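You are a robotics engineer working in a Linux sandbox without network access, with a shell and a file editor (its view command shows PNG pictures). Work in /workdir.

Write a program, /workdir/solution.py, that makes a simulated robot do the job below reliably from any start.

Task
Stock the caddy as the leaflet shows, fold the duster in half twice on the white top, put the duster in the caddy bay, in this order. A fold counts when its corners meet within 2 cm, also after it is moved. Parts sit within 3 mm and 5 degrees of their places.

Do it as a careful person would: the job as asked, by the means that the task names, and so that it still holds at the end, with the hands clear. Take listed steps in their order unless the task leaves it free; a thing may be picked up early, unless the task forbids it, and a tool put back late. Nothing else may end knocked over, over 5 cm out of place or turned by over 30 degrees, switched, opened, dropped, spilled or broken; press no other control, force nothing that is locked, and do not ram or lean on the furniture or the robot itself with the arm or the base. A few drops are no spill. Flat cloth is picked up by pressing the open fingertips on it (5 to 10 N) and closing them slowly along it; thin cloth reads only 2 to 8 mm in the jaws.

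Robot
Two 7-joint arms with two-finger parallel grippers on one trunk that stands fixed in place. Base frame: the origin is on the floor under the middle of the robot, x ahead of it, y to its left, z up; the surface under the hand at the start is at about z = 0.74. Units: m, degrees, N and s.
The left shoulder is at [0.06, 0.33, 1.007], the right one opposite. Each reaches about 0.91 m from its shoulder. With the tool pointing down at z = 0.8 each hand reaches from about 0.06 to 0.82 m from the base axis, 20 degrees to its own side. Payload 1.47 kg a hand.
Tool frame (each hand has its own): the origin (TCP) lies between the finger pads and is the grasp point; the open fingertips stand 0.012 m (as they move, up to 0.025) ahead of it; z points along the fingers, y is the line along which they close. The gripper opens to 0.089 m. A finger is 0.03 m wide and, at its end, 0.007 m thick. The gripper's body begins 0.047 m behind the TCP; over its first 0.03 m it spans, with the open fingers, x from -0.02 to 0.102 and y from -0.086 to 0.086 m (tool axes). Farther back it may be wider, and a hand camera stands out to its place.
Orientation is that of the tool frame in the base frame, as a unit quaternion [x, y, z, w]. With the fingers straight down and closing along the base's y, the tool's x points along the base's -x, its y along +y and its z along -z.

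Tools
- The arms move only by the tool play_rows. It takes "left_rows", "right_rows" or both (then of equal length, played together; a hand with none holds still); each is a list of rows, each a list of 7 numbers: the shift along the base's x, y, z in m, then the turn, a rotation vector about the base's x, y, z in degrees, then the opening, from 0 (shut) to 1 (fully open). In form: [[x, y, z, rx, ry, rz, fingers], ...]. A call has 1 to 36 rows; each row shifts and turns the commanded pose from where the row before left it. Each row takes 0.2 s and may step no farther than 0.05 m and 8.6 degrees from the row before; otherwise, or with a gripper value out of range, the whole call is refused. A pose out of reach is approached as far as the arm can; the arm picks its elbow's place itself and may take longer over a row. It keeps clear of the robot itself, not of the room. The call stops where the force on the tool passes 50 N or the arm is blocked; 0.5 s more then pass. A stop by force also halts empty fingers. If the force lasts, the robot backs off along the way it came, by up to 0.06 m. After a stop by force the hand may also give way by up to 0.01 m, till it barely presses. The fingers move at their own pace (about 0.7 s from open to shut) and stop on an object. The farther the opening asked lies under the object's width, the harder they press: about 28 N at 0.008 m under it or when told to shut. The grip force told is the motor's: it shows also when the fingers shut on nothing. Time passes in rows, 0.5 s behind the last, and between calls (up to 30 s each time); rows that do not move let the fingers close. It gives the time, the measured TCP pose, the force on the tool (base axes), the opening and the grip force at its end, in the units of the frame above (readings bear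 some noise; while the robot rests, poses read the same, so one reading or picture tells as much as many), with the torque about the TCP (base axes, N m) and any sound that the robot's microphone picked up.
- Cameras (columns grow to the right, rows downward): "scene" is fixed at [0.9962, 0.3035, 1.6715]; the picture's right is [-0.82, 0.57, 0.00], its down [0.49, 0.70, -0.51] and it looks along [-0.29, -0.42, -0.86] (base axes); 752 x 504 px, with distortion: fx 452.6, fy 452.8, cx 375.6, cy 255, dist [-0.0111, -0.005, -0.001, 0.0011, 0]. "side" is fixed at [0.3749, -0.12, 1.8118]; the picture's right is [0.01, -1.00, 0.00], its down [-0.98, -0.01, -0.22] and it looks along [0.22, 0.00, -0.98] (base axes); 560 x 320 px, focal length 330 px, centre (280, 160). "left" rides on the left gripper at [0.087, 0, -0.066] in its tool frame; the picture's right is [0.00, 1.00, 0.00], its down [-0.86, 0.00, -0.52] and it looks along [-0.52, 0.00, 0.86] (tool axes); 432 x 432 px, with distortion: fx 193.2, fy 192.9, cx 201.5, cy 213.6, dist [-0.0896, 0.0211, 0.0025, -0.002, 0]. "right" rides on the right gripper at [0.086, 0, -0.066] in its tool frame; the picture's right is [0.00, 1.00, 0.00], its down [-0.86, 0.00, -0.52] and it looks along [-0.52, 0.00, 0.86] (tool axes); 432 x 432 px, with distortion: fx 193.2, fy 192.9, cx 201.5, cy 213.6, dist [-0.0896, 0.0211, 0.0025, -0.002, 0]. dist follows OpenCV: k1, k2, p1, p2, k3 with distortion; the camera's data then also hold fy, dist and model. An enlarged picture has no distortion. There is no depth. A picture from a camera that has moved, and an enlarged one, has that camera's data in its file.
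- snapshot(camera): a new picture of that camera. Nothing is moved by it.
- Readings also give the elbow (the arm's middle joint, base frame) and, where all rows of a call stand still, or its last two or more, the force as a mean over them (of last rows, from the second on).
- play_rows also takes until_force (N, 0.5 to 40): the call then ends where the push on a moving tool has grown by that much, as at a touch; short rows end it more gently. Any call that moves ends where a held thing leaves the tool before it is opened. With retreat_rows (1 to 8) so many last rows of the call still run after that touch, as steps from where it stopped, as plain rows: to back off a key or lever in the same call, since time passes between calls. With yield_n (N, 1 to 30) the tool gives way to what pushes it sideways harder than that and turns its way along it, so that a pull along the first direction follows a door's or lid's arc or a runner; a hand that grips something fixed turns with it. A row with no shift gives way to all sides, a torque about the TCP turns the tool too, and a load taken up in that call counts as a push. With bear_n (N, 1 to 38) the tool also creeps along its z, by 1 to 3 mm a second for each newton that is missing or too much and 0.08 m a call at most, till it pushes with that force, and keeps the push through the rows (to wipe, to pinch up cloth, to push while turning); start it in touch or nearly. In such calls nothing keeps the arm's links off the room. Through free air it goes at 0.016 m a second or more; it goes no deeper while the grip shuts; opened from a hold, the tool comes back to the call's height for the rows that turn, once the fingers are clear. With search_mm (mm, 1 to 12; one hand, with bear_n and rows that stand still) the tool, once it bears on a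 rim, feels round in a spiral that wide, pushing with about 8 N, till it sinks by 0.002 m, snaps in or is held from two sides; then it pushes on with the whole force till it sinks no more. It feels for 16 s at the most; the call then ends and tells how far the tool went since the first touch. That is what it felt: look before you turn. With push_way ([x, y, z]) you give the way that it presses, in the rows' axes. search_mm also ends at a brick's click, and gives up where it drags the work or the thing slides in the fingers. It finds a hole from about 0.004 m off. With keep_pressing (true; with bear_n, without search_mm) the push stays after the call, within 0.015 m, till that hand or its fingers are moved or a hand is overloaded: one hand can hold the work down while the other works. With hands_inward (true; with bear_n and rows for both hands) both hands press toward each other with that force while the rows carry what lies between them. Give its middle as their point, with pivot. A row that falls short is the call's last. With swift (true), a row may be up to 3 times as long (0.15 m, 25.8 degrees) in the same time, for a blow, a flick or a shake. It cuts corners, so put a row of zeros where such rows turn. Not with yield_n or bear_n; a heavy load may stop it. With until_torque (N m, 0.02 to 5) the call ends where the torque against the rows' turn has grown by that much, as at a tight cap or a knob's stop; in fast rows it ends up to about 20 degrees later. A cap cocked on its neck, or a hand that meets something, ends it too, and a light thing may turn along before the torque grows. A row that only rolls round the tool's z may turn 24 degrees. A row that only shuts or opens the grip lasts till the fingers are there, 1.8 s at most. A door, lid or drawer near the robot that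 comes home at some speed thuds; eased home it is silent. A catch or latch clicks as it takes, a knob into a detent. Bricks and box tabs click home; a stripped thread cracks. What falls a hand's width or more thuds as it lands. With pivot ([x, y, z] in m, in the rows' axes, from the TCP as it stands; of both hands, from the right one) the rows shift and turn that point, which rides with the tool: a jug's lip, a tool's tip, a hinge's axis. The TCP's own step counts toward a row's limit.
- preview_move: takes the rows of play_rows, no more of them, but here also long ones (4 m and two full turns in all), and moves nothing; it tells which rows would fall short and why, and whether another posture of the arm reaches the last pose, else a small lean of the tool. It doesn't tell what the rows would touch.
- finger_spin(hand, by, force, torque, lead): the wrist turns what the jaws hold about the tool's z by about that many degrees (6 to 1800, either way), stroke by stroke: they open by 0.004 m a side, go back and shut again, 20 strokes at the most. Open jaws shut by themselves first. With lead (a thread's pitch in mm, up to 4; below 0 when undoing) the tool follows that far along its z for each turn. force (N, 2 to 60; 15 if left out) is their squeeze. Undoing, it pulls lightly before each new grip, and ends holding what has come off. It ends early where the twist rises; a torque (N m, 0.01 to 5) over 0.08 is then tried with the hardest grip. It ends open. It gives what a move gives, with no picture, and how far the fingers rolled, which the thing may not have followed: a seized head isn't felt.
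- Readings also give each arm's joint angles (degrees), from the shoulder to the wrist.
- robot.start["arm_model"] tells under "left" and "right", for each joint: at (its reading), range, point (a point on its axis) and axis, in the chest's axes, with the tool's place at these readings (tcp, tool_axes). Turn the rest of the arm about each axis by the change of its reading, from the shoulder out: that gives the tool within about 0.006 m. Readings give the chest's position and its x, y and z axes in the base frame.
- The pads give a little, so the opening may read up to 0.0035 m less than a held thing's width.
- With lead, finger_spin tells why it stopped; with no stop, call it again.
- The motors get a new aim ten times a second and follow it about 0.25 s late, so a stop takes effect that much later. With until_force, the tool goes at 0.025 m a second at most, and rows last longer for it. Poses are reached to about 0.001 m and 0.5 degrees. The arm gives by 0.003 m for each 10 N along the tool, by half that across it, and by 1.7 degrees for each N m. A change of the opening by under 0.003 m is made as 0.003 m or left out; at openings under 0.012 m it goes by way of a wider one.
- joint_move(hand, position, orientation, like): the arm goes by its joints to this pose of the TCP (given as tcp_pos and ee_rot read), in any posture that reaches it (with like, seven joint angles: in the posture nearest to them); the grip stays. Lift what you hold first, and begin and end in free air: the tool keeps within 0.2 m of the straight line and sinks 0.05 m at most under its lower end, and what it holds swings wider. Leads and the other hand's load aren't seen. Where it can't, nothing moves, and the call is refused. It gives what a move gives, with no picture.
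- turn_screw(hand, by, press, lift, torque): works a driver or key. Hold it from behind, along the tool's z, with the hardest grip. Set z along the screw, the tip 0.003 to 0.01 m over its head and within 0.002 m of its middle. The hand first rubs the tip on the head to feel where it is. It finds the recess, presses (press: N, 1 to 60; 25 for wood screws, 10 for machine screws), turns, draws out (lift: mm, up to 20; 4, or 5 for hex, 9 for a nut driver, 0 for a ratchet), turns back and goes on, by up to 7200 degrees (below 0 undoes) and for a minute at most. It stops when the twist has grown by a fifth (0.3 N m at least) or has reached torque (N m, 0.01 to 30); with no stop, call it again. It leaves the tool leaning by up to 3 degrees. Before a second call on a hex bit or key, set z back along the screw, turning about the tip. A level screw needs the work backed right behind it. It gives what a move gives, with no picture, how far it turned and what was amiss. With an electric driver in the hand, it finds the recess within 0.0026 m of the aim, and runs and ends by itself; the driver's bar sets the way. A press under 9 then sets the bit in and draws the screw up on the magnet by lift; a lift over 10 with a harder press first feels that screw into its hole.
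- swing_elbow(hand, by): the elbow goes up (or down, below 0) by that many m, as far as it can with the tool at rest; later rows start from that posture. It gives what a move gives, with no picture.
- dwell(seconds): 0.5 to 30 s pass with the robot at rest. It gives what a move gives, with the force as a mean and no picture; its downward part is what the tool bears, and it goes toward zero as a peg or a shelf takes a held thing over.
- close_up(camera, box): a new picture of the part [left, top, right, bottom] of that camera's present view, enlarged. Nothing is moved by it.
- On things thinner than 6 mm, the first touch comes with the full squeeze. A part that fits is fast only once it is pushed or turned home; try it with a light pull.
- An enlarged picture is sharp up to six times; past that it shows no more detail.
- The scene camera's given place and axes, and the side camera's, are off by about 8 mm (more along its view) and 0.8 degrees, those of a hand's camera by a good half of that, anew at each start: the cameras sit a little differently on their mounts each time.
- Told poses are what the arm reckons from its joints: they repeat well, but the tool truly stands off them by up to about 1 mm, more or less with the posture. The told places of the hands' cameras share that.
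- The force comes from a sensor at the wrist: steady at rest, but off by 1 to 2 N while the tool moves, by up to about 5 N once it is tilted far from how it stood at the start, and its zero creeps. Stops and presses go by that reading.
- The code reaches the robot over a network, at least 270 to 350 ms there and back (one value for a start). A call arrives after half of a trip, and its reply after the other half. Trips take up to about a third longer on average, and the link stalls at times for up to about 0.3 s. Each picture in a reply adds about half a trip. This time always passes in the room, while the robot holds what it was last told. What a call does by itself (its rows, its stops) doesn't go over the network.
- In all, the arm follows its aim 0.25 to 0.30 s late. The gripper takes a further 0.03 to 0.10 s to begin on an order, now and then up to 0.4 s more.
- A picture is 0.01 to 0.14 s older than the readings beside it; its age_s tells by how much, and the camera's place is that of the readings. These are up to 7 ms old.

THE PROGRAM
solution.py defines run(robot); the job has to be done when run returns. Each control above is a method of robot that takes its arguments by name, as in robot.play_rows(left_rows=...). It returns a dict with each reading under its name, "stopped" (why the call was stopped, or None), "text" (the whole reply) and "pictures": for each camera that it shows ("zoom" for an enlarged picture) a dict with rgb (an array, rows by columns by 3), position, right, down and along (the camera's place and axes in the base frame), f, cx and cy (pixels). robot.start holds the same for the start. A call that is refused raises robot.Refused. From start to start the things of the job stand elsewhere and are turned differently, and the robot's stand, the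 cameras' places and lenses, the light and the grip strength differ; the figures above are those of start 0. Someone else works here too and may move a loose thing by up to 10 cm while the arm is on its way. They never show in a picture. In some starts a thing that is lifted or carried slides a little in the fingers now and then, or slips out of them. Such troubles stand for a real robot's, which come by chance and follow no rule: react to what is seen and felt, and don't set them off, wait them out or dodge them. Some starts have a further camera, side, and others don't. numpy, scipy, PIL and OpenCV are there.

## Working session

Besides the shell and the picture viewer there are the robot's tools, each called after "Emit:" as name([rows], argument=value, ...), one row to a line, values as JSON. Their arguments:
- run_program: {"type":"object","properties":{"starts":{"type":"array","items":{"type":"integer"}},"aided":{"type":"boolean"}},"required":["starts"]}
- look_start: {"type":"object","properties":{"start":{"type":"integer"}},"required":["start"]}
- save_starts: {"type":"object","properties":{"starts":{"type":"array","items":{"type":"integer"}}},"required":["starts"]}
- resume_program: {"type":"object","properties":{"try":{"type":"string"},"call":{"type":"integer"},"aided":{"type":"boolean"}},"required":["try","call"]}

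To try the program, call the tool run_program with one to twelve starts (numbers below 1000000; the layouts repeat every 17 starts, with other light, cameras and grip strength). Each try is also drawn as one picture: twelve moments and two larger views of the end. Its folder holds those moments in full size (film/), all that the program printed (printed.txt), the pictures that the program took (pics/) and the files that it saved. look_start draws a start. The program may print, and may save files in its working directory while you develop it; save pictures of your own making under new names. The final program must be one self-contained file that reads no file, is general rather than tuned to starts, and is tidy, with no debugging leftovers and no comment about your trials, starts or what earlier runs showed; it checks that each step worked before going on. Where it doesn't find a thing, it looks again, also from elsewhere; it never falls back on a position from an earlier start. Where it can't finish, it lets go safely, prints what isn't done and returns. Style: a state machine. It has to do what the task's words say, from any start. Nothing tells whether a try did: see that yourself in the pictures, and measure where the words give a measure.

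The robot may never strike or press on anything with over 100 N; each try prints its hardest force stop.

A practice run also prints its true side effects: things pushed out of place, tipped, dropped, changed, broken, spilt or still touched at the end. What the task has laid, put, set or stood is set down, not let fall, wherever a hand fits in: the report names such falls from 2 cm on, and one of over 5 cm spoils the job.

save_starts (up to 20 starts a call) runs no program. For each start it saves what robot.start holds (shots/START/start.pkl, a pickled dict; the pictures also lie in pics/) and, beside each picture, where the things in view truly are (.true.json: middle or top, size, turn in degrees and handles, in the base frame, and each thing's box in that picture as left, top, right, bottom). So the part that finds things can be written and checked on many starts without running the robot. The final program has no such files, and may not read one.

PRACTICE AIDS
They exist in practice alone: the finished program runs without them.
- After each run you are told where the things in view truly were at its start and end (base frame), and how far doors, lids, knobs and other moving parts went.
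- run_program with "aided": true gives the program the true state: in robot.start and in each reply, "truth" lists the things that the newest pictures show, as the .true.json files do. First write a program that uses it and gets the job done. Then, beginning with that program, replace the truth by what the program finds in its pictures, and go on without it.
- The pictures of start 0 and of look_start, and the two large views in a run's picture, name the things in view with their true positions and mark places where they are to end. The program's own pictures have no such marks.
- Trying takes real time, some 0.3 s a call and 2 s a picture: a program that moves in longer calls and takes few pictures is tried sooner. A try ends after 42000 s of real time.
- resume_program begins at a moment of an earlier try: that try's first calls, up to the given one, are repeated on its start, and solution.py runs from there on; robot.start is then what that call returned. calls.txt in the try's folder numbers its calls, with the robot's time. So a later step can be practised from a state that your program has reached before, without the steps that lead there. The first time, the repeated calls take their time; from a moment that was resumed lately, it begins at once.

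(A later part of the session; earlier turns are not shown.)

```bash
cd /workdir/dev && cat main.py
```

```text
# ---------------------------------------------------------------- the job

class State(enum.Enum):
    FIND_CADDY = enum.auto()
    STOCK = enum.auto()
    CHECK_STOCK = enum.auto()
    OPEN_OUT = enum.auto()
    FOLD_ONCE = enum.auto()
    FOLD_TWICE = enum.auto()
    STOW = enum.auto()
    CHECK_BAY = enum.auto()
    DONE = enum.auto()


STOCKING = (State.FIND_CADDY, State.STOCK, State.CHECK_STOCK)
PLACES = [(kind, index) for kind in KINDS for index in kind.seats]


class Job:
    """The state machine. Each state looks whether the step before has worked, acts, and names the next state."""

    SETBACKS, OPENINGS = 24, 80
    WHOLE, FLAP, OVERHANG = SQUARE - 0.014, 0.048, 0.034

    def __init__(self, robot):
        self.rig = Rig(robot)
        self.bench = Bench(self.rig)
        self.stocker, self.folder = Stocker(self.bench), None
        self.state = State.FIND_CADDY
        self.setbacks, self.openings, self.repeats, self.lays, self.by_edge = 0, 0, 0, 0, False

    def run(self):
        while self.state is not State.DONE and self.setbacks < self.SETBACKS and self.openings < self.OPENINGS:
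            note("STATE", self.state.name, self.rig.state["time_s"])
            try:
                following = getattr(self, self.state.name.lower())()
            except (Trouble, self.rig.robot.Refused) as trouble:
                print(f"{self.state.name}: {trouble}")
                note("TROUBLE", trouble)
                self.setbacks += 5 if isinstance(trouble, Blocked) else 1
                following = self.recover()
            self.repeats = self.repeats + 1 if following is self.state else 0
            self.state = following
        self.finish()

    def recover(self):
        """Frees the hands after a step that failed, and names the state to go on from."""
        with contextlib.suppress(Trouble, self.rig.robot.Refused):
            self.free_hands()
            if self.state in STOCKING and self.bench.front:
                self.bench.relocate_caddy()
                self.bench.survey(False)
        if self.state in STOCKING or not (self.folder.disturbed or self.repeats > 1):
            return self.state
        return State.OPEN_OUT

    def free_hands(self):
        if self.folder:
            self.folder.put_down()
        elif self.stocker.holds():
            self.stocker.put_aside()
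        elif self.stocker.held:
            self.stocker.let_go()

    def finish(self):
        with contextlib.suppress(Trouble, self.rig.robot.Refused):
            self.free_hands()
            for side in SIDES:
                self.bench.rise(side, 0.14)
                self.bench.park(side)
        missing = len(PLACES) - len(self.bench.seated)
        if missing:
            print(f"Not done: {missing} of the caddy's places are not stocked.")
        if self.state is not State.DONE:
            print("Not done: the duster is not folded twice and in the bay.")
        elif not missing:
            print("Done: the caddy is stocked and the duster lies folded in its bay.")

    def find_caddy(self):
        self.bench.find_caddy()
        self.bench.calibrate()
        self.bench.survey(False)
        return State.STOCK

    def stock(self):
        empty = [place for place in PLACES if place not in self.bench.seated]
        if not empty:
            return State.CHECK_STOCK
        kind, index = empty[0]
        part = self.stocker.choose(kind)
        if part is None:
            self.setbacks += 3
            self.bench.survey(True)
        elif not part.lying and self.stocker.pick(part):
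            self.stocker.place(index)
        else:
            self.setbacks += 0.5
            if part.lying:
                self.stocker.right(part)
            self.bench.survey(False)
        return State.STOCK

    def check_stock(self):
        self.stocker.check()
        if len(self.bench.seated) < len(PLACES):
            self.setbacks += 1
            self.bench.survey(True)
            return State.STOCK
        self.folder, self.setbacks = Folder(self.bench), 0
        return State.OPEN_OUT

    def look(self, thickness=0.003):
        self.folder.disturbed = False
        return self.folder.look(thickness)

    def open_out(self, outline=None):
        """Lays the duster out by a whole edge if one lies free, else by two of its tips."""
        folder, outline = self.folder, outline or self.look()
        self.openings, self.lays = self.openings + 1, self.lays + 1
        share, whim = outline.area / SQUARE ** 2, min(0.02 * self.openings, 0.2)
        spread = share > 0.57 or (self.state is State.FOLD_TWICE and share > 0.45)
        edges = [edge for edge in outline.full_edges() if (edge.length > self.WHOLE and edge.inward[0] > 0) or not self.by_edge]
        edges = sorted(edges, key=lambda edge: (edge.length < self.WHOLE, edge.middle[0])) if spread and self.lays < 6 else []
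        self.by_edge = False
        for spots in filter(None, (folder.edge_spots(outline, edge, self.FLAP, 0.016) for edge in edges)):
            note("BY EDGE")
            folder.pinch(outline, spots, 0.044)
            folder.lay_flat(0.0, SQUARE - self.FLAP - 0.015)
            self.by_edge = True
            return State.FOLD_ONCE
        outline = folder.look_closer(outline)
        spots = share > 0.45 and self.lays < 2 and folder.pair_spots(outline, whim)
        if spots:
            note("BY PAIR")
            folder.pinch(outline, spots, 0.046, flat=False)
        else:
            note("BY DRAW")
            self.lays = 0
            side = folder.draw_out(outline, whim)
            if side == folder.main or not folder.take_second_tip(whim, self.repeats % 4 == 3):
                folder.release([side], 0.05)
                return State.OPEN_OUT
        folder.lay_flat(0.1, 0.29)
        return State.FOLD_ONCE

    def fold_once(self):
        folder, outline = self.folder, self.look()
        for edge in outline.full_edges():
            spans = np.array([outline.span(edge.middle + depth * edge.inward, edge.along) for depth in (0.02, 0.1, 0.17, 0.21)])
            note("edge", bearing_of(edge.inward), edge.length, spans.round(3).tolist())
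            spots = folder.edge_spots(outline, edge, SQUARE / 2, 0.013)
            square = edge.length > self.WHOLE and outline.crisp(edge) and np.abs(np.abs(spans) - SQUARE / 2).max() < 0.018
            if spots and self.by_edge and edge.inward[0] > 0.95 and square:
                self.by_edge = False
                folder.pinch(outline, spots, 0.044)
                folder.fold(0.03, 0.014)
                return State.FOLD_TWICE
        return self.open_out(outline)

    def folded(self, outline, width, droop=0.0):
        """The outline's box if it is that of a neatly folded duster of this width, else None."""
        box = outline.box()
        note("box", box.middle[:2], box.yaw, box.size, box.outer, box.lack)
        excess = box.outer - [SQUARE / 2, width]
        return box if excess.max() < 0.02 and (box.size - [SQUARE / 2 - droop, width]).min() > -0.009 and box.lack < 0.02 else None

    def fold_twice(self):
        folder, outline = self.folder, self.look()
        box = self.folded(outline, SQUARE)
        spots = box and box.size[0] < SQUARE / 2 + 0.006 and folder.cross_spots(box)
        if not spots:
            return self.open_out(outline)
        if not self.corners_meet(box, (-1, 1), (-1, -1)):
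            return self.open_out(outline)
        folder.pinch_both_layers(outline, spots)
        folder.fold(-0.05, 0.018)
        return State.STOW

    def stow(self):
        """Slides the open edges out over the top's edge, takes the duster by them and lays it in the bay."""
        folder, outline = self.folder, self.look(0.006)
        box = self.folded(outline, SQUARE / 2, 0.012)
        if not box or self.repeats > 5:
            return self.open_out(outline)
        if not self.repeats and not self.corners_meet(box, (-1, -1)):
            return self.open_out(outline)
        goal = folder.place(SQUARE / 2 + 0.003 - self.OVERHANG - box.size[0] / 2, -0.04, 0.0)
        shift = goal - at_height(box.middle, self.bench.top)
        twist = folder.square_on - box.yaw
        if abs(shift[0]) > 0.005 or abs(shift[1]) > 0.03 or abs(twist) > 4:
            folder.shove(outline, box, box.yaw, twist, shift)
            return State.STOW
        folder.lay_in_bay(folder.take_overhang(box))
        return State.CHECK_BAY

    def check_bay(self):
        outline = self.look(Caddy.FLOOR + 0.006)
        box = self.folded(outline, SQUARE / 2, 0.01)
        if box and self.bench.caddy.in_bay(outline.rim, -0.003).all() and self.corners_meet(box, (-1, -1)):
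            return State.DONE
        return self.open_out(outline)


def run(robot):
    Job(robot).run()
```

```bash
cd /workdir/dev && cat cloth.py rig.py
```

```text
# ---------------------------------------------------------------- seeing the duster

SQUARE = 0.336

Edge = collections.namedtuple("Edge", "middle along inward length")
Tip = collections.namedtuple("Tip", "point way merit")
Box = collections.namedtuple("Box", "middle yaw size outer lack")


def is_yellow(view):
    return view.yellow > 0.17


class Outline:
    """The duster's silhouette on a level; its area is zero if the views do not show it."""

    def __init__(self, views, level):
        self.views, self.level, self.plan = views, level, Plan([0.3, -0.7], [1.1, 0.6], 0.002)
        cover, self.seen = self.plan.mean(views, level, is_yellow)
        labels, _ = ndimage.label(cover > 0.5)
        sizes = np.bincount(labels.ravel())[1:] * self.plan.step ** 2
        self.area = sizes.max(initial=0.0) * (sizes.max(initial=0.0) > 0.005)
        if self.area:
            mask = ndimage.binary_fill_holes(labels == sizes.argmax() + 1)
            self.whole = bool(self.seen[ndimage.binary_dilation(mask, iterations=2)].all())
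            self.middle = at_height(self.plan.xy[mask].mean(0), 0.0)
            inside, outside = ndimage.distance_transform_edt(mask), ndimage.distance_transform_edt(~mask)
            self.depths = ndimage.gaussian_filter(np.where(mask, inside - 0.5, 0.5 - outside), 0.7) * self.plan.step
            cells = max(cv2.findContours(mask.astype(np.uint8), cv2.RETR_EXTERNAL, cv2.CHAIN_APPROX_NONE)[0], key=len)
            self.rim = np.pad(self.plan.place(cells[:, 0, ::-1]), ((0, 0), (0, 1)))

    def depth(self, points):
        """How far points lie within the outline; below zero outside it."""
        points = np.asarray(points, float)
        return self.plan.read(self.depths, points.reshape(-1, 3)).reshape(points.shape[:-1])

    def span(self, point, way):
        """Where a line through the point first enters the outline and last leaves it."""
        steps = np.arange(-0.4, 0.4, 0.0005)
        inside = steps[self.depth(point + steps[:, None] * way) > 0]
        return np.array([inside[0], inside[-1]]) if len(inside) else np.zeros(2)

    def vertices(self, tolerance):
        hull = cv2.convexHull(self.rim[:, :2].astype(np.float32))
        return np.pad(cv2.approxPolyDP(hull, tolerance, True)[:, 0].astype(float), ((0, 0), (0, 1)))

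    def full_edges(self):
        """The straight stretches that are as long as a side of the duster and have square ends."""
        vertices = self.vertices(0.012)
        for a, b in zip(vertices, np.roll(vertices, 1, 0)):
            middle, along, half = (a + b) / 2, unit(b - a), math.dist(a, b) / 2
            if half < 0.1:
                continue
            for reach in (0.016, 0.009, 0.006):
                inward = np.cross(along, UP) * np.sign(np.cross(along, UP) @ (self.middle - middle))
                s, t = (self.rim - middle) @ along, (self.rim - middle) @ inward
                near = (np.abs(t) < reach) & (np.abs(s) < half - 0.012)
                if near.sum() > 20:
                    slope, offset = np.polyfit(s[near], t[near], 1)
                    middle, along = middle + offset * inward, unit(along + slope * inward)
            middle = middle - inward * self.plan.step / 2
            first, second = (self.span(middle + d * inward, along) for d in (0.018, 0.048))
            ends = 1.6 * first - 0.6 * second
            edge = Edge(middle + ends.mean() * along, along, inward, ends[1] - ends[0])
            line = edge.middle + np.linspace(-0.45, 0.45, 30)[:, None] * edge.length * along
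            if (abs(edge.length - SQUARE + 0.01) < 0.035 and np.abs(first - second).max() < 0.012
                    and np.abs(self.depth(line)).max() < 0.02):
                yield edge

    def crisp(self, edge):
        """Whether the outline fills both corners at the ends of an edge."""
        corners = edge.middle + np.outer((-0.5, 0.5), edge.along) * edge.length
        note("crisp", self.depth(corners).round(4))
        return self.depth(corners).min() > -0.009

    def box(self):
        """The rectangle that fits the outline, the size of the one that holds it all, and how far the rim falls short."""
        middle, _, yaw = cv2.minAreaRect(self.rim[:, :2].astype(np.float32) * 1000)

        def local(p):
            return (self.rim[:, :2] - p[:2]) @ turn([0, 0, p[2]])[:2, :2]

        start = np.array([*np.divide(middle, 1000), wrap(yaw, 90), 0, 0])
        start[3:] = np.ptp(local(start), axis=0) / 2
        scale = np.array([0.001, 0.001, 0.5, 0.001, 0.001])
        fit, off = robust_fit(lambda p: (np.abs(local(p)) - p[3:]).max(1), start, scale, start, 30 * scale, 0.003)
        return Box(at_height(fit, 0.0), fit[2], 2 * fit[3:] + self.plan.step, 2 * start[3:] + self.plan.step, -off.min())

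    def tips(self):
        """The points that stand out, each with the way it points and how much it looks like a free, flat corner."""
        light = np.log(self.plan.mean(self.views, self.level, lambda view: view.light)[0] + 0.02)
        creases = np.hypot(*np.gradient(ndimage.gaussian_filter(light, 0.7)))
        rings = self.rim[:, None, None] + np.array([0.016, 0.032, 0.05])[:, None, None] * spokes(48)
        inside = self.depth(rings) > 0
        shares = inside.mean(2)
        sharpness = ndimage.gaussian_filter1d(shares.mean(1), 1.0, mode="wrap")
        found = []
        for i in np.flatnonzero((sharpness == ndimage.minimum_filter1d(sharpness, 25, mode="wrap")) & (sharpness < 0.44)):
            away = np.linalg.norm(self.plan.xy - self.rim[i, :2], axis=-1)
            patch = (away < 0.06) & (self.depths > 0.006)
            if patch.sum() > 20 and self.seen[away < 0.012].all():
                rough, stubby = np.sqrt(np.mean(creases[patch] ** 2)), max(0.135 - math.dist(self.rim[i], self.middle), 0)
                merit = 1 - 4 * np.abs(shares[i] - 0.25).mean() - 8 * rough - 10 * stubby
                found.append(Tip(self.rim[i], unit(self.rim[i] - rings[i][inside[i]].mean(0)), merit))
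        return sorted(found, key=lambda tip: -tip.merit)

    def foothold(self, target, closing, gap, margin):
        """The place nearest to the target at which both open fingertips stand on the duster, or None."""
        places = Plan(target - 0.07, target + 0.07, 0.002).at(0.0).reshape(-1, 3)
        places = places[np.minimum(*(self.depth(places + s * gap * closing) for s in (0.5, -0.5))) > margin]
        return places[np.linalg.norm(places - target, axis=1).argmin()] if len(places) else None

    def agreement(self, view, place):
        """The share of the surroundings of a place in which a newer view shows the duster where this outline has it."""
        points = Plan(place - 0.09, place + 0.09, 0.004).at(self.level)
        depth = self.depth(points)
        telling = view.clear(points) & (np.abs(depth) > 0.008) & (np.abs(depth) < 0.035)
        same = (view.sample(is_yellow(view).astype(np.float32), points) > 0.5) == (depth > 0)
        return same[telling].mean() if telling.any() else 1.0


# ---------------------------------------------------------------- the robot

SHORT = "fell short"


class Trouble(Exception):
    """A step did not work out."""


class Slip(Trouble):
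    """What the fingers held has left them."""


class Blocked(Trouble):
    """An arm has met something in the room."""


class Rig:
    """The two arms and their cameras, moved by poses instead of rows."""

    def __init__(self, robot):
        self.robot = robot
        self.state = dict(robot.start)
        self.asked = {s: FULL_GAP for s in SIDES}
        self.lens = {s: dict(robot.start["pictures"][s]) for s in SIDES}
        self.white = {s: None for s in SIDES}
        self.mount = {s: np.zeros(6) for s in SIDES}
        self.model = robot.start["arm_model"]
        self.chest = np.array(robot.start["chest position"]), np.array(robot.start["chest axes"]).T
        self.shoulder = {s: self.chest[0] + self.chest[1] @ self.model[s]["point"][0] for s in SIDES}
        self.camera_at = {s: self.camera_place(s) for s in SIDES}
        self.bias = {s: tool_pose(self.lens[s], self.camera_at[s])[0] - self.state[s + "_tcp_pos"] for s in SIDES}

    def camera_place(self, side):
        """Where a camera sits on its tool. A small mismatch is the pose reading's own offset, a large one the camera's."""
        tcp, axes = tool_pose(self.lens[side])
        off = (tcp - self.state[side + "_tcp_pos"]) @ axes @ CAMERA_AXES
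        return CAMERA_AT + CAMERA_AXES @ np.where(np.abs(off) > 0.002, off, 0.0)

    def call(self, name, **arguments):
        reply = getattr(self.robot, name)(**arguments)
        self.state.update(reply)
        if "blocked" in (reply["stopped"] or "") and ("leant" in reply["text"] or name == "joint_move"):
            raise Blocked("an arm was blocked")
        return reply

    def pos(self, side):
        return self.bias[side] + self.state[side + "_tcp_pos"]

    def axes(self, side):
        return Rotation.from_quat(self.state[side + "_ee_rot"]).as_matrix()

    def force(self, side):
        return np.array(self.state[side + "_force"], float)

    def gap(self, side):
        return self.state[side + "_finger_gap"]

    def azimuth(self, side, point):
        return bearing_of(np.asarray(point)[:2] - self.shoulder[side][:2])

    def slack(self, side, tcp, axes):
        """By how much the arm is longer than this pose needs."""
        wrist = tcp - 0.247 * axes[:, 2] - self.shoulder[side]
        along = wrist @ axes[:, 2]
        return 0.646 - math.hypot(np.linalg.norm(wrist - along * axes[:, 2]) - 0.076, along)

    def move(self, speed=0.22, spin=40.0, least=1, settle=0, left=None, right=None, **options):
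        """Plays straight legs through (position, axes, gap) waypoints; None keeps a value. Gives why it stopped."""
        legs, goals = {}, {}
        for side, way in (("left", left), ("right", right)):
            if way is not None:
                poses = [(self.pos(side), self.axes(side), self.asked[side])]
                for point in way:
                    point = tuple(point) + (None,) * (3 - len(point))
                    poses.append(tuple(old if new is None else new for old, new in zip(poses[-1], point)))
                goals[side] = poses[-1]
                legs[side] = [(np.asarray(b[0], float) - a[0], turn_between(a[1], b[1]), a[2], b[2])
                              for a, b in zip(poses, poses[1:])]
        counts = [max(least, *(math.ceil(max(np.linalg.norm(shift) / speed, np.linalg.norm(twist) / spin) / 0.2)
                               for shift, twist, _, _ in both)) for both in zip(*legs.values())]
        holding = any(self.gap(s) - self.asked[s] > 0.0018 and goals[s][2] <= self.asked[s] + 1e-6 for s in goals)
        rows = {}
        for side, way in legs.items():
            rows[side] = [[*map(float, shift / n), *map(float, twist / n),
                           float(np.clip((a + (b - a) * (i + 1) / n) / FULL_GAP, 0, 1))]
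                          for (shift, twist, a, b), n in zip(way, counts) for i in range(n)]
            rows[side] += [[0.0] * 6 + rows[side][-1][6:]] * settle
        for i in range(0, sum(counts) + settle, 36):
            reply = self.call("play_rows", **{s + "_rows": r[i:i + 36] for s, r in rows.items()}, **options)
            for side in rows:
                self.asked[side] = rows[side][i:i + 36][-1][6] * FULL_GAP
            if "left the tool" in (reply["stopped"] or ""):
                if holding:
                    raise Slip("something slipped out of the fingers")
                return self.move(speed, spin, least, settle, **{s: [goal] for s, goal in goals.items()}, **options)
            if reply["stopped"]:
                return reply["stopped"]
        for side, (tcp, axes, _) in goals.items():
            off = np.linalg.norm(self.pos(side) - tcp), np.linalg.norm(turn_between(self.axes(side), axes))
            if "bear_n" not in options and (off[0] > 0.005 or off[1] > 2.5):
                return SHORT
        return None

    def go(self, side, *way, **options):
        return self.move(**{side: way}, **options)

    def grip(self, side, gap, rows=1):
        return self.go(side, (None, None, gap), least=rows, settle=1)

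    def pose_at(self, side, joints):
        """The tool's pose at these joint angles."""
        model = self.model[side]
        tcp, axes = np.array(model["tcp"]), np.array(model["tool_axes"]).T
        for point, axis, angle, told in list(zip(model["point"], model["axis"], joints, model["at"]))[::-1]:
            twist = turn(np.multiply(axis, angle - told))
            tcp, axes = point + twist @ (tcp - point), twist @ axes
        return self.chest[0] + self.chest[1] @ tcp, self.chest[1] @ axes

    def swing(self, side, tcp, axes, like=None):
        """Goes to a pose in free air by the joints; unless told how, it ends with the elbow up.

        An elbow that leans back and outward is first drawn in, so that it sweeps no room beside the robot."""
        joints = self.state[side + "_joint angles"]
        legs = [(tcp, axes, like or [35 - OUTWARD[side] * self.azimuth(side, tcp), 15, -40, 115, 25, 45, -15])]
        if joints[1] < -10 and joints[0] > 50:
            upright = [joints[0] / 2, 0, joints[2] / 2, 100, 0, 75, joints[6]]
            legs.insert(0, (*self.pose_at(side, upright), upright))
        for position, turned, posture in legs:
            try:
                self.call("joint_move", hand=side, position=[float(v) for v in position], like=posture,
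                          orientation=Rotation.from_matrix(turned).as_quat().tolist())
            except self.robot.Refused:
                self.go(side, (position, turned))

    def flipped(self, side):
        """Whether the wrist or the shoulder has gone over backward, which shortens the arm's reach."""
        joints = self.state[side + "_joint angles"]
        return joints[5] < 0 or abs(joints[4]) > 140 or (joints[1] < 0 and abs(joints[2]) > 110)

    def travel(self, side, tcp, axes, gap, safe):
        """A straight move through free air; an awkward posture is first mended at the height `safe`."""
        if not self.flipped(side):
            stopped = self.go(side, (tcp, axes, gap))
            if stopped and (stopped != SHORT or "other arm" in self.state["text"]):
                raise Trouble("the hand's way was not free")
            if not stopped and not self.flipped(side):
                return
        here = self.pos(side)
        self.go(side, (at_height(here, max(here[2], safe)),))
        self.swing(side, at_height(tcp, max(tcp[2], safe)), axes)
        if self.go(side, (tcp, axes, gap)):
            raise Trouble("a pose was not reached")

    def look(self, side, at=None):
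        """A picture by a hand's camera, enlarged to just hold the points `at`."""
        if at is None:
            picture = self.call("snapshot", camera=side)["pictures"][side]
        else:
            R = self.axes(side)
            right, down, along = (R @ CAMERA_AXES).T
            lens = dict(self.lens[side], position=self.pos(side) + R @ self.camera_at[side], right=right, down=down, along=along)
            size = np.array(lens["rgb"].shape[1::-1])
            px = np.clip(View(lens, 0.0, np.ones(3), self.mount[side]).project(np.reshape(at, (-1, 3))), 0, size)
            half = np.clip(np.ptp(px, axis=0).max() / 2 + 4, size.min() / 12, size.min() * 0.4)
            middle = np.clip((px.min(0) + px.max(0)) / 2, half, size - half)
            box = [int(v) for v in (*(middle - half), *(middle + half))]
            picture = self.call("close_up", camera=side, box=box)["pictures"]["zoom"]
        view = View(picture, self.gap(side), self.white[side], self.mount[side])
        self.white[side] = view.white
        tcp, axes = tool_pose(picture, self.camera_at[side])
        self.state[side + "_tcp_pos"] = tcp - self.bias[side]
        self.state[side + "_ee_rot"] = Rotation.from_matrix(axes).as_quat()
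        return view


def eye_pose(eye, yaw, lean=LEAN):
    """The tool pose that puts the camera at `eye`."""
    axes = tool_axes(yaw, lean)
    return np.asarray(eye, float) - axes @ CAMERA_AT, axes


def aim_pose(target, distance, yaw, lean=LEAN):
    """The tool pose that shows `target` a little above the picture's middle, clear of the fingers."""
    camera = tool_axes(yaw, lean) @ CAMERA_AXES
    return eye_pose(target - distance * unit(camera[:, 2] - 0.25 * camera[:, 1]), yaw, lean)


def around(point, radius):
    return np.asarray(point, float) + radius * spokes(8)


@functools.lru_cache(None)
def hand_points(gap):
    """Points on the fingers, their links, the gripper's body and the camera, in the tool's axes."""
    tip = tip_length(gap)
    profile = [(0, 0), (0.007, 0), (0.007, 0.012), (0.013, 0.013), (0.013, 0.026), (0.015, 0.04), (0.03, 0.055),
               (0.046, 0.07), (0, 0.02)]
    points = [(x, s * (gap / 2 + out), tip - back) for out, back in profile for s in (1, -1)
              for x in np.linspace(-0.015, 0.015, 5)]
    body = [(-0.024, -0.041, 0.05), (0.03, -0.041, 0.05), (0.102, -0.047, 0.025), (-0.06, -0.085, 0.04), (-0.06, -0.12, 0.04)]
    return np.array(points + [(x, y, z) for x, z, half in body for y in np.linspace(-half, half, 7)])
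```

```bash
cd /workdir/dev && cat base.py cam.py && sed -n 1,230p stock.py
```

```text
import collections
import contextlib
import enum
import functools
import itertools
import math
import time

import cv2
import numpy as np
from scipy import ndimage, optimize
from scipy.spatial.transform import Rotation

UP = np.array([0.0, 0.0, 1.0])
DOWN = [0.0, 0.0, -1.0]
FULL_GAP = 0.0889
SIDES = ("left", "right")
OUTWARD = {"left": 1, "right": -1}
LEAN = 30.0


def unit(v):
    v = np.asarray(v, float)
    return v / max(np.linalg.norm(v), 1e-12)


def heading(yaw):
    return np.array([math.cos(math.radians(yaw)), math.sin(math.radians(yaw)), 0.0])


def bearing_of(v):
    return math.degrees(math.atan2(v[1], v[0]))


def wrap(angle, period=360.0):
    return (angle + period / 2) % period - period / 2


def at_height(p, z):
    return np.array([p[0], p[1], z], float)


def turn(rotvec_deg):
    return Rotation.from_rotvec(rotvec_deg, degrees=True).as_matrix()


def turn_between(a, b):
    return Rotation.from_matrix(b @ a.T).as_rotvec(degrees=True)


def tool_axes(yaw, lean=0.0, roll=0.0):
    """Tool axes with the camera on the side of `yaw` and the fingers leaning that way by `lean`."""
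    h, t = heading(yaw), math.radians(lean)
    z = math.sin(t) * h - math.cos(t) * UP
    x = math.cos(t) * h + math.sin(t) * UP
    return turn(h * roll) @ np.column_stack([x, np.cross(z, x), z])


def tip_length(gap):
    """How far the fingertips stand ahead of the TCP at this opening."""
    return 0.012 + math.sqrt(0.055 ** 2 - (gap / 2 - 0.009) ** 2) - 0.042


# ---------------------------------------------------------------- pictures

CAMERA_AT = np.array([0.0864, 0.0, -0.0662])
CAMERA_AXES = np.array([[0.0, -0.8558, -0.5173], [1.0, 0.0, 0.0], [0.0, -0.5173, 0.8558]])


def camera_pose(picture):
    u, _, vt = np.linalg.svd(np.column_stack([picture["right"], picture["down"], picture["along"]]))
    return np.array(picture["position"], float), u @ vt


def tool_pose(picture, camera_at=CAMERA_AT):
    """The pose of the tool whose camera took this picture."""
    centre, axes = camera_pose(picture)
    return centre - axes @ CAMERA_AXES.T @ camera_at, axes @ CAMERA_AXES.T


class View:
    """A hand camera's picture, with the geometry and the colour measures that go with it."""

    def __init__(self, picture, gap, white=None, mount=np.zeros(6)):
        self.rgb = np.ascontiguousarray(picture["rgb"])
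        self.told = camera_pose(picture)
        self.K = np.array([[picture["f"], 0, picture["cx"]], [0, picture.get("fy", picture["f"]), picture["cy"]],
                           [0, 0, 1.0]])
        self.dist = np.array(picture.get("dist", np.zeros(5)), float)
        self.gap = gap
        self.hidden = np.zeros(self.rgb.shape[:2], np.uint8)
        self.remount(mount)
        smooth = cv2.GaussianBlur(self.rgb.astype(np.float32), (0, 0), 0.8) + 2.0
        self.white = white_of(smooth) if white is None else white
        r, g, b = np.moveaxis(smooth / self.white.astype(np.float32), -1, 0)
        self.light = (r + g + b) / 3
        self.warm = (r - b) / (r + b)
        self.red = (r - g) / (r + g)
        self.yellow = (g - b) / (g + b) - self.red
        self.ground = self.light * np.exp(3 * np.clip(self.warm, 0, 0.2))

    def remount(self, mount):
        """Corrects the told camera by a shift (m) and a turn (degrees) in its own axes."""
        self.centre = self.told[0] + self.told[1] @ mount[:3]
        self.axes = self.told[1] @ turn(mount[3:])

    def project(self, points):
        q = (np.asarray(points, float) - self.centre) @ self.axes
        depth = np.maximum(q[..., 2], 1e-4)
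        x, y = q[..., 0] / depth, q[..., 1] / depth
        k1, k2, p1, p2, k3 = self.dist
        r2 = np.minimum(x * x + y * y, 4.0)
        s = 1 + r2 * (k1 + r2 * (k2 + r2 * k3))
        u = x * s + 2 * p1 * x * y + p2 * (r2 + 2 * x * x)
        v = y * s + p1 * (r2 + 2 * y * y) + 2 * p2 * x * y
        return np.stack([self.K[0, 0] * u + self.K[0, 2], self.K[1, 1] * v + self.K[1, 2]], -1)

    def own_rays(self, pixels):
        px = np.asarray(pixels, float)
        stop = (cv2.TERM_CRITERIA_COUNT, 20, 0)
        xy = cv2.undistortPointsIter(px.reshape(-1, 1, 2), self.K, self.dist, None, None, stop).reshape(px.shape)
        return np.concatenate([xy, np.ones(px.shape[:-1] + (1,))], -1)

    def on_level(self, own_rays, z):
        d = own_rays @ self.axes.T
        return self.centre + d * ((z - self.centre[2]) / d[..., 2])[..., None]

    def hide(self, hulls):
        """From now on, what lies behind these convex things counts as not seen."""
        self.hidden[:] = 0
        for points in hulls:
            cv2.fillConvexPoly(self.hidden, cv2.convexHull(self.project(points).round().astype(np.int32)), 1)

    def clear(self, points, margin=0.002):
        """Which points lie in the picture and are not hidden, as by the camera's own gripper."""
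        px = self.project(points)
        rows, columns = self.rgb.shape[:2]
        ok = (px[..., 0] > 1) & (px[..., 0] < columns - 2) & (px[..., 1] > 1) & (px[..., 1] < rows - 2)
        cells = np.where(ok[..., None], px, 0).round().astype(int)
        ok &= self.hidden[cells[..., 1], cells[..., 0]] == 0
        eye = CAMERA_AT + CAMERA_AXES @ ((self.centre - self.told[0]) @ self.told[1])
        way = ((np.asarray(points) - self.centre) @ self.told[1] @ CAMERA_AXES.T).astype(np.float32)
        way[np.abs(way) < 1e-9] = 1e-9
        half, tip = self.gap / 2, tip_length(self.gap)
        boxes = [((-0.04, -0.058, -0.16), (0.034, 0.058, -0.041))]
        for s in (1, -1):
            boxes += [((-0.015, s * half, tip - 0.045), (0.015, s * (half + 0.007), tip)),
                      ((-0.016, s * half, tip - 0.06), (0.016, s * (half + 0.018), tip - 0.013)),
                      ((-0.017, s * half, tip - 0.1), (0.017, s * (half + 0.05), tip - 0.04))]
        for a, b in boxes:
            near = (np.minimum(a, b) - margin - eye).astype(np.float32) / way
            far = (np.maximum(a, b) + margin - eye).astype(np.float32) / way
            enter, leave = np.minimum(near, far).max(-1), np.maximum(near, far).min(-1)
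            ok &= ~((enter < leave) & (enter < 1) & (leave > 0))
        return ok

    def sample(self, image, points):
        px = self.project(points).astype(np.float32)
        return cv2.remap(image, px[..., 0], px[..., 1], cv2.INTER_LINEAR, borderMode=cv2.BORDER_REPLICATE)

    def edges(self, image, points, normals, reach, width=0.0006):
        """Along each normal, the offset at which the image rises most steeply, and by how much."""
        offsets = np.linspace(-reach, reach, 41)
        lines = points[:, None] + normals[:, None] * offsets[:, None]
        rise = self.sample(image, lines + normals[:, None] * width) - self.sample(image, lines - normals[:, None] * width)
        best = np.clip(rise.argmax(1), 1, 39)
        a, b, c = (rise[np.arange(len(best)), best + k] for k in (-1, 0, 1))
        found = offsets[best] + np.clip(0.5 * (a - c) / np.minimum(a - 2 * b + c, -1e-9), -1, 1) * reach / 20
        seen = (b >= a) & (b >= c) & self.clear(points + normals * (found[:, None] + 2 * width))
        return found, np.where(seen, b, 0.0)


def white_of(rgb):
    """The colour of the white top, which fills much of a picture taken from above."""
    px = rgb[:rgb.shape[0] // 2].reshape(-1, 3)
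    px = px[(px.max(1) - px.min(1)) < 0.33 * px.max(1)]
    low, high = np.percentile(px.sum(1), [45, 85])
    return np.median(px[(px.sum(1) >= low) & (px.sum(1) <= high)], axis=0)


class Plan:
    """A raster over a level rectangle: rows run along x, columns along y."""

    def __init__(self, low, high, step):
        self.low, self.step = np.array(low[:2], float), step
        self.xy = np.stack(np.meshgrid(np.arange(low[0], high[0], step), np.arange(low[1], high[1], step),
                                       indexing="ij"), -1)
        self.shape = self.xy.shape[:2]

    def at(self, z):
        return np.concatenate([self.xy, np.full(self.shape + (1,), z)], -1)

    def place(self, cells):
        return self.low + np.asarray(cells, float) * self.step

    def cell(self, places):
        return (np.asarray(places, float)[..., :2] - self.low) / self.step

    def mean(self, views, z, image_of):
        """The mean of the views' images on a level, and how many views see each cell."""
        level, (total, seen) = self.at(z), np.zeros((2,) + self.shape, np.float32)
        for view in views:
            ok = view.clear(level)
            total += ok * view.sample(image_of(view).astype(np.float32), level)
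            seen += ok
        return total / np.maximum(seen, 1), seen

    def read(self, image, places):
        cells = self.cell(places)
        return ndimage.map_coordinates(image.astype(np.float32), np.moveaxis(cells, -1, 0), order=1, mode="nearest")


def spokes(count):
    angles = (np.arange(count) + 0.5) * 2 * math.pi / count
    return np.column_stack([np.cos(angles), np.sin(angles), np.zeros(count)])


# ---------------------------------------------------------------- what is on the top

Grip = collections.namedtuple("Grip", "tcp yaw lean gap width")


class Bench:
    """What is known of the top and the things on it."""

    def __init__(self, rig):
        self.rig = rig
        self.top, self.front = 0.74, None
        self.caddy, self.hand = None, "right"
        self.parts, self.seated, self.duster = [], set(), []

    def park(self, side, over_top=False):
        """Takes a hand out of the way, to the side or, while something may still cling to it, to a place over the top."""
        x, y = (0.63, 0.37) if over_top else (0.46, 0.33)
        place = np.array([x, y * OUTWARD[side], self.top + 0.34])
        if math.dist(self.rig.pos(side), place) > 0.01:
            self.rig.swing(side, place, tool_axes(0, LEAN))

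    def rise(self, side, height):
        here = self.rig.pos(side)
        if here[2] < self.top + height - 0.003:
            self.rig.go(side, (at_height(here, self.top + height),))

    def travel(self, tcp, axes, gap=None, side=None):
        self.rig.travel(side or self.hand, tcp, axes, gap, self.top + 0.19)

    def look_down(self, eye, yaw, at):
        """A picture of the points `at` by the working hand, from the place `eye` or as near to it as the arm gets."""
        rig, side = self.rig, self.hand
        poses = [eye_pose(eye - back * heading(rig.azimuth(side, eye)), yaw, lean)
                 for back in np.arange(0, 0.4, 0.02) for lean in (LEAN, 40)]
        self.rise(side, 0.11)
        self.travel(*next(pose for pose in poses if rig.slack(side, *pose) > 0.005), FULL_GAP)
        return rig.look(side, at)

    def find_caddy(self):
        rig, views = self.rig, []
        for side in SIDES:
            self.rise(side, 0.2)
            self.park(side)
            rig.grip(side, FULL_GAP)
            views.append(rig.look(side))
        for x, y in ((0.6, -0.35), (0.6, 0.35), (0.6, 0.0), (None, None)):
            self.caddy = find_caddy(views, self.top)
            if self.caddy is not None:
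                self.hand = "left" if self.caddy.origin[1] > 0 else "right"
                return
            if x is not None:
                side = "left" if y > 0 else "right"
                rig.go(side, ([x, y, self.top + 0.3], tool_axes(0, LEAN)))
                views.append(rig.look(side))
                self.park(side)
        raise Trouble("the caddy was not found")

    def block_corners(self):
        return self.caddy.world([[a, b, 0] for a in (-0.09, 0.035) for b in (-0.135, 0.135)])

    def calibrate(self):
        """Learns how the working hand's camera sits, and the top's height, from several views of the block."""
        rig, side, views = self.rig, self.hand, []
        for distance, yaw, lean in ((0.21, 0, 30), (0.21, 45, 30), (0.25, 50, 48), (0.19, 0, 18), (0.21, -45, 30),
                                    (0.25, -50, 48)):
            pose = aim_pose(self.caddy.origin, distance, self.caddy.yaw + yaw, lean)
            if rig.slack(side, *pose) > 0:
                self.travel(*pose)
                views.append(rig.look(side, self.block_corners()))
        if len(views) < 3:
            raise Trouble("the caddy is out of reach")
        rough, _, _ = fit_caddy(views[:1], self.caddy, np.zeros(6))
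        caddy, mount, share = fit_caddy(views, rough, np.zeros(6), True, reaches=(0.014, 0.01, 0.005, 0.0025, 0.0015))
        note("calibrated", caddy.origin, caddy.yaw, mount, share)
        if share < 0.6:
            raise Trouble("the caddy's edges were not made out")
        self.caddy, rig.mount[side], self.top = caddy, mount, caddy.origin[2] - Caddy.BLOCK

    def track_caddy(self, view, others=()):
        """Brings the caddy's pose up to date from a view of its block. Tells whether the edges fit."""
        filled = [index for kind, index in self.seated if kind is CAPACITOR]
        for reaches in ((0.004, 0.002, 0.0015), (0.012, 0.006, 0.003, 0.0015)):
            view.hide([p.hull(0.002) for p in (*self.stocked(), *others)])
            caddy, _, share = fit_caddy([view], self.caddy, self.rig.mount[self.hand], filled=filled, reaches=reaches)
            view.hide([])
            note("caddy", caddy.origin, caddy.yaw, share)
            if share > 0.62:
                self.caddy = caddy
                return True
        return False

    def relocate_caddy(self):
        """Finds the caddy anew from high above."""
        views = []
        for aside in (0.0, 0.12, -0.12):
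            eye = self.caddy.world([-0.16, aside, 0.3])
            views.append(self.look_down(eye, 0, around(at_height(eye, self.top) + [0.06, 0, 0], 0.3)))
            if self.track_caddy(views[-1]):
                return
            self.caddy = find_caddy(views, self.top) or self.caddy
            if self.track_caddy(views[-1]):
                return

    def seat(self, kind, index):
        """A part as it sits in its place."""
        if kind is CAPACITOR:
            return Part(kind, self.caddy.world([0, index * Caddy.PITCH, kind.pin]))
        return Part(kind, self.caddy.world([Caddy.PIN_ROW, index * Caddy.PITCH, 0]))

    def stocked(self):
        return [self.seat(*place) for place in self.seated]

    def levels(self):
        """The heights at which a loose part may rest, each with the test for where that can be."""
        def free_block(xy):
            ok = self.caddy.on_block(xy, 0.005)
            for part in self.stocked():
                ok &= np.linalg.norm(xy - part.foot[:2], axis=-1) > 0.022
            return ok

        def free_top(xy):
            reach = np.linalg.norm(xy - self.rig.shoulder[self.hand][:2], axis=-1)
            return (self.caddy.distance(xy) > 0.008) & (self.inland(xy) > 0.004) & (reach < 0.89)

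        return [(self.top, free_top),
                (self.top + Caddy.FLOOR, lambda xy: self.caddy.in_bay(xy, 0.008)), (self.top + Caddy.BLOCK, free_block)]

    def level_of(self, part):
        return min(self.levels(), key=lambda level: abs(level[0] - part.level))

    def inland(self, points):
        """How far points lie behind the top's near edge."""
        return points[..., 0] - self.front[0] - self.front[1] * points[..., 1]

    def detect(self, views, low, high, level, allowed, close=False):
        """What looks like a part on a level, standing or lying."""
        standing = find_parts(views, low, high, level, allowed, 0.001 if close else 0.0015)
        for view in views:
            view.hide([] if close else [p.hull(0.002) for p in self.stocked() + standing if p.score > 0.88])
        lying = find_lying(views, low, high, level, allowed, *((0.001, 5) if close else (0.002, 10)))
        for view in views:
            view.hide([])
        return standing + lying

    def survey(self, wide):
        """Finds the loose parts beside the caddy; if `wide`, also farther off and on the caddy."""
        out, views = OUTWARD[self.hand], []
        eyes = [(0.66, 0.2), (0.66, 0.0), (0.56, 0.1)]
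        if wide:
            eyes += [(0.58, -0.16), (0.8, 0.08), (0.8, 0.36), (0.7, 0.56), (0.6, 0.38)]
        for x, y in eyes:
            eye = np.array([x, y * out, self.top + 0.33])
            views.append(self.look_down(eye, 0, at_height(eye, self.top) + [[0.3, 0, 0], [-0.15, 0.24, 0], [-0.15, -0.24, 0]]))
        self.front = self.front or find_front(views, self.top)
        half = 0.55 if wide else 0.36
        low, high = [self.front[0] - 0.04, 0.1 * out - half], [0.97, 0.1 * out + half]
        finds = [p for level in self.levels()[:3 if wide else 1] for p in self.detect(views, low, high, *level)]
        self.parts = apart([p for p in finds if p.score > 0.6], lambda p: p.score - 0.2 * p.lying)
        plan = Plan(low, high, 0.012)
        yellow = plan.mean(views, self.top + 0.01, lambda view: view.yellow > 0.17)[0] > 0.6
        heights = np.minimum(ndimage.distance_transform_edt(yellow) * plan.step, 0.065)
        self.duster = [solid(xy, self.top + z, 0.008) for xy, z in zip(plan.xy[yellow], heights[yellow])]
        note("survey", self.front, len(self.duster), [(p.kind.name, p.middle.round(3).tolist(), p.lying and round(bearing_of(p.axis)), round(float(p.score), 2)) for p in self.parts])

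    def close_look(self, part, yaw):
        """Looks at a part and its neighbours from right above. Gives the part as seen, or None if it is not there."""
        view = self.look_down(at_height(part.middle, self.top + 0.215) - 0.01 * heading(yaw), yaw,
                              around(at_height(part.middle, part.level + 0.03), 0.085))
        finds = self.detect([view], part.middle - 0.075, part.middle + 0.075, *self.level_of(part), True)
        fits = [verified(p, view) for p in finds]
        fresh = apart([p for p in fits if p.score > 0.6])
        note("close look", [(p.kind.name, p.middle.round(4).tolist(), p.lying and round(bearing_of(p.axis)), round(float(p.score), 2)) for p in fits])
        fresh = [p.reversed() if p.lying and p.axis @ part.axis < 0 else p for p in fresh]
        self.parts = fresh + [p for p in self.parts if p is not part and all(math.dist(p.middle[:2], q.middle[:2]) > (
            0.04 if p.lying or q.lying else 0.02) for q in fresh)]
        same = [p for p in fresh if p.kind is part.kind and math.dist(p.middle[:2], part.middle[:2]) < 0.025]
        return same[0] if same else None

    def solids(self, near, skip=None):
        """The things in the way around a place."""
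        things = [p.solid() for p in self.parts + self.stocked() if p is not skip] + self.duster
        return np.array(self.caddy.solids() + [s for s in things if math.dist(s[:2], near[:2]) < 0.18])

    def slab(self):
        """The top itself, as a solid."""
        ahead = -math.degrees(math.atan(self.front[1]))
        return solid([self.front[0], 0, 0] + heading(ahead), self.top, 0.0, (1.0, 2.0), ahead)

    def best_grip(self, part, grips):
        """Of (grip, merit) pairs, the one that is best when room for the hand counts too; with its merit."""
        solids, best = self.solids(part.middle, part), (None, -np.inf)
        for grip, merit in grips:
            axes = tool_axes(grip.yaw, grip.lean)
            if merit + 0.006 < best[1] or abs(wrap(grip.yaw - self.rig.azimuth(self.hand, grip.tcp))) > 105:
                continue
            if min(self.rig.slack(self.hand, grip.tcp + up * UP, axes) for up in (0, 0.06)) > 0.008:
                room = room_among(solids, grip.tcp + hand_points(grip.gap) @ axes.T)
                if room > 0.0005 and merit + min(room, 0.006) > best[1]:
                    best = grip, merit + min(room, 0.006)
        return best

    def upright_grips(self, part):
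        """Grips with the fingers' lowest corners beside a standing part, as deep as its kind is gripped."""
        kind, straight = part.kind, self.rig.azimuth(self.hand, part.foot)
        for lean, play, yaw in itertools.product((LEAN, 40, 50), (0.006, 0.0035, 0.002), straight + np.arange(-100, 101, 5)):
            corner = tool_axes(yaw, lean) @ [-0.0142, 0, tip_length(2 * kind.radius) - 0.0005]
            tcp = part.foot + (kind.height - kind.grip_depth) * UP + (lean - 45) * 0.0002 * heading(yaw) - corner
            merit = 0.6 * play - 0.00002 * abs(yaw - (straight + self.caddy.yaw) / 2) - 0.0003 * (lean - LEAN)
            yield Grip(tcp, yaw, lean, 2 * (kind.radius + play), 2 * kind.radius), merit

    def lying_grip(self, part, quarter, lean, shift, play):
        """A grip on a lying part, across it or by its ends, with the fingers just clear of what it lies on."""
        yaw = bearing_of(part.axis) + 90 * quarter
        axes, width = tool_axes(yaw, lean), part.kind.height if quarter % 2 else 2 * part.kind.radius
        tcp = part.middle + shift * heading(yaw)
        lowest = (tcp + hand_points(width) @ axes.T)[:, 2].min()
        return Grip(tcp + axes[:, 2] * (part.level + 0.003 - lowest) / axes[2, 2], yaw, lean, width + 2 * play, width)

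    def lying_grips(self, part):
        for quarter, lean, shift, play in itertools.product(range(4), (0, LEAN, 45), (0, 0.005, -0.005, -0.01), (0.007, 0.004)):
            yield self.lying_grip(part, quarter, lean, shift, play), 0.6 * play - 0.2 * abs(shift) - 0.001 * (quarter % 2)

    def righting_grips(self, part):
        """Grips from straight above, near the upper end, that let a quarter turn stand the part up."""
        return [(self.lying_grip(part, 0, 0, 0.0075, play), 0.6 * play) for play in (0.007, 0.004)]

    def pressing_grips(self, part, way):
        """Poses with the shut fingertips on top of a part."""
```

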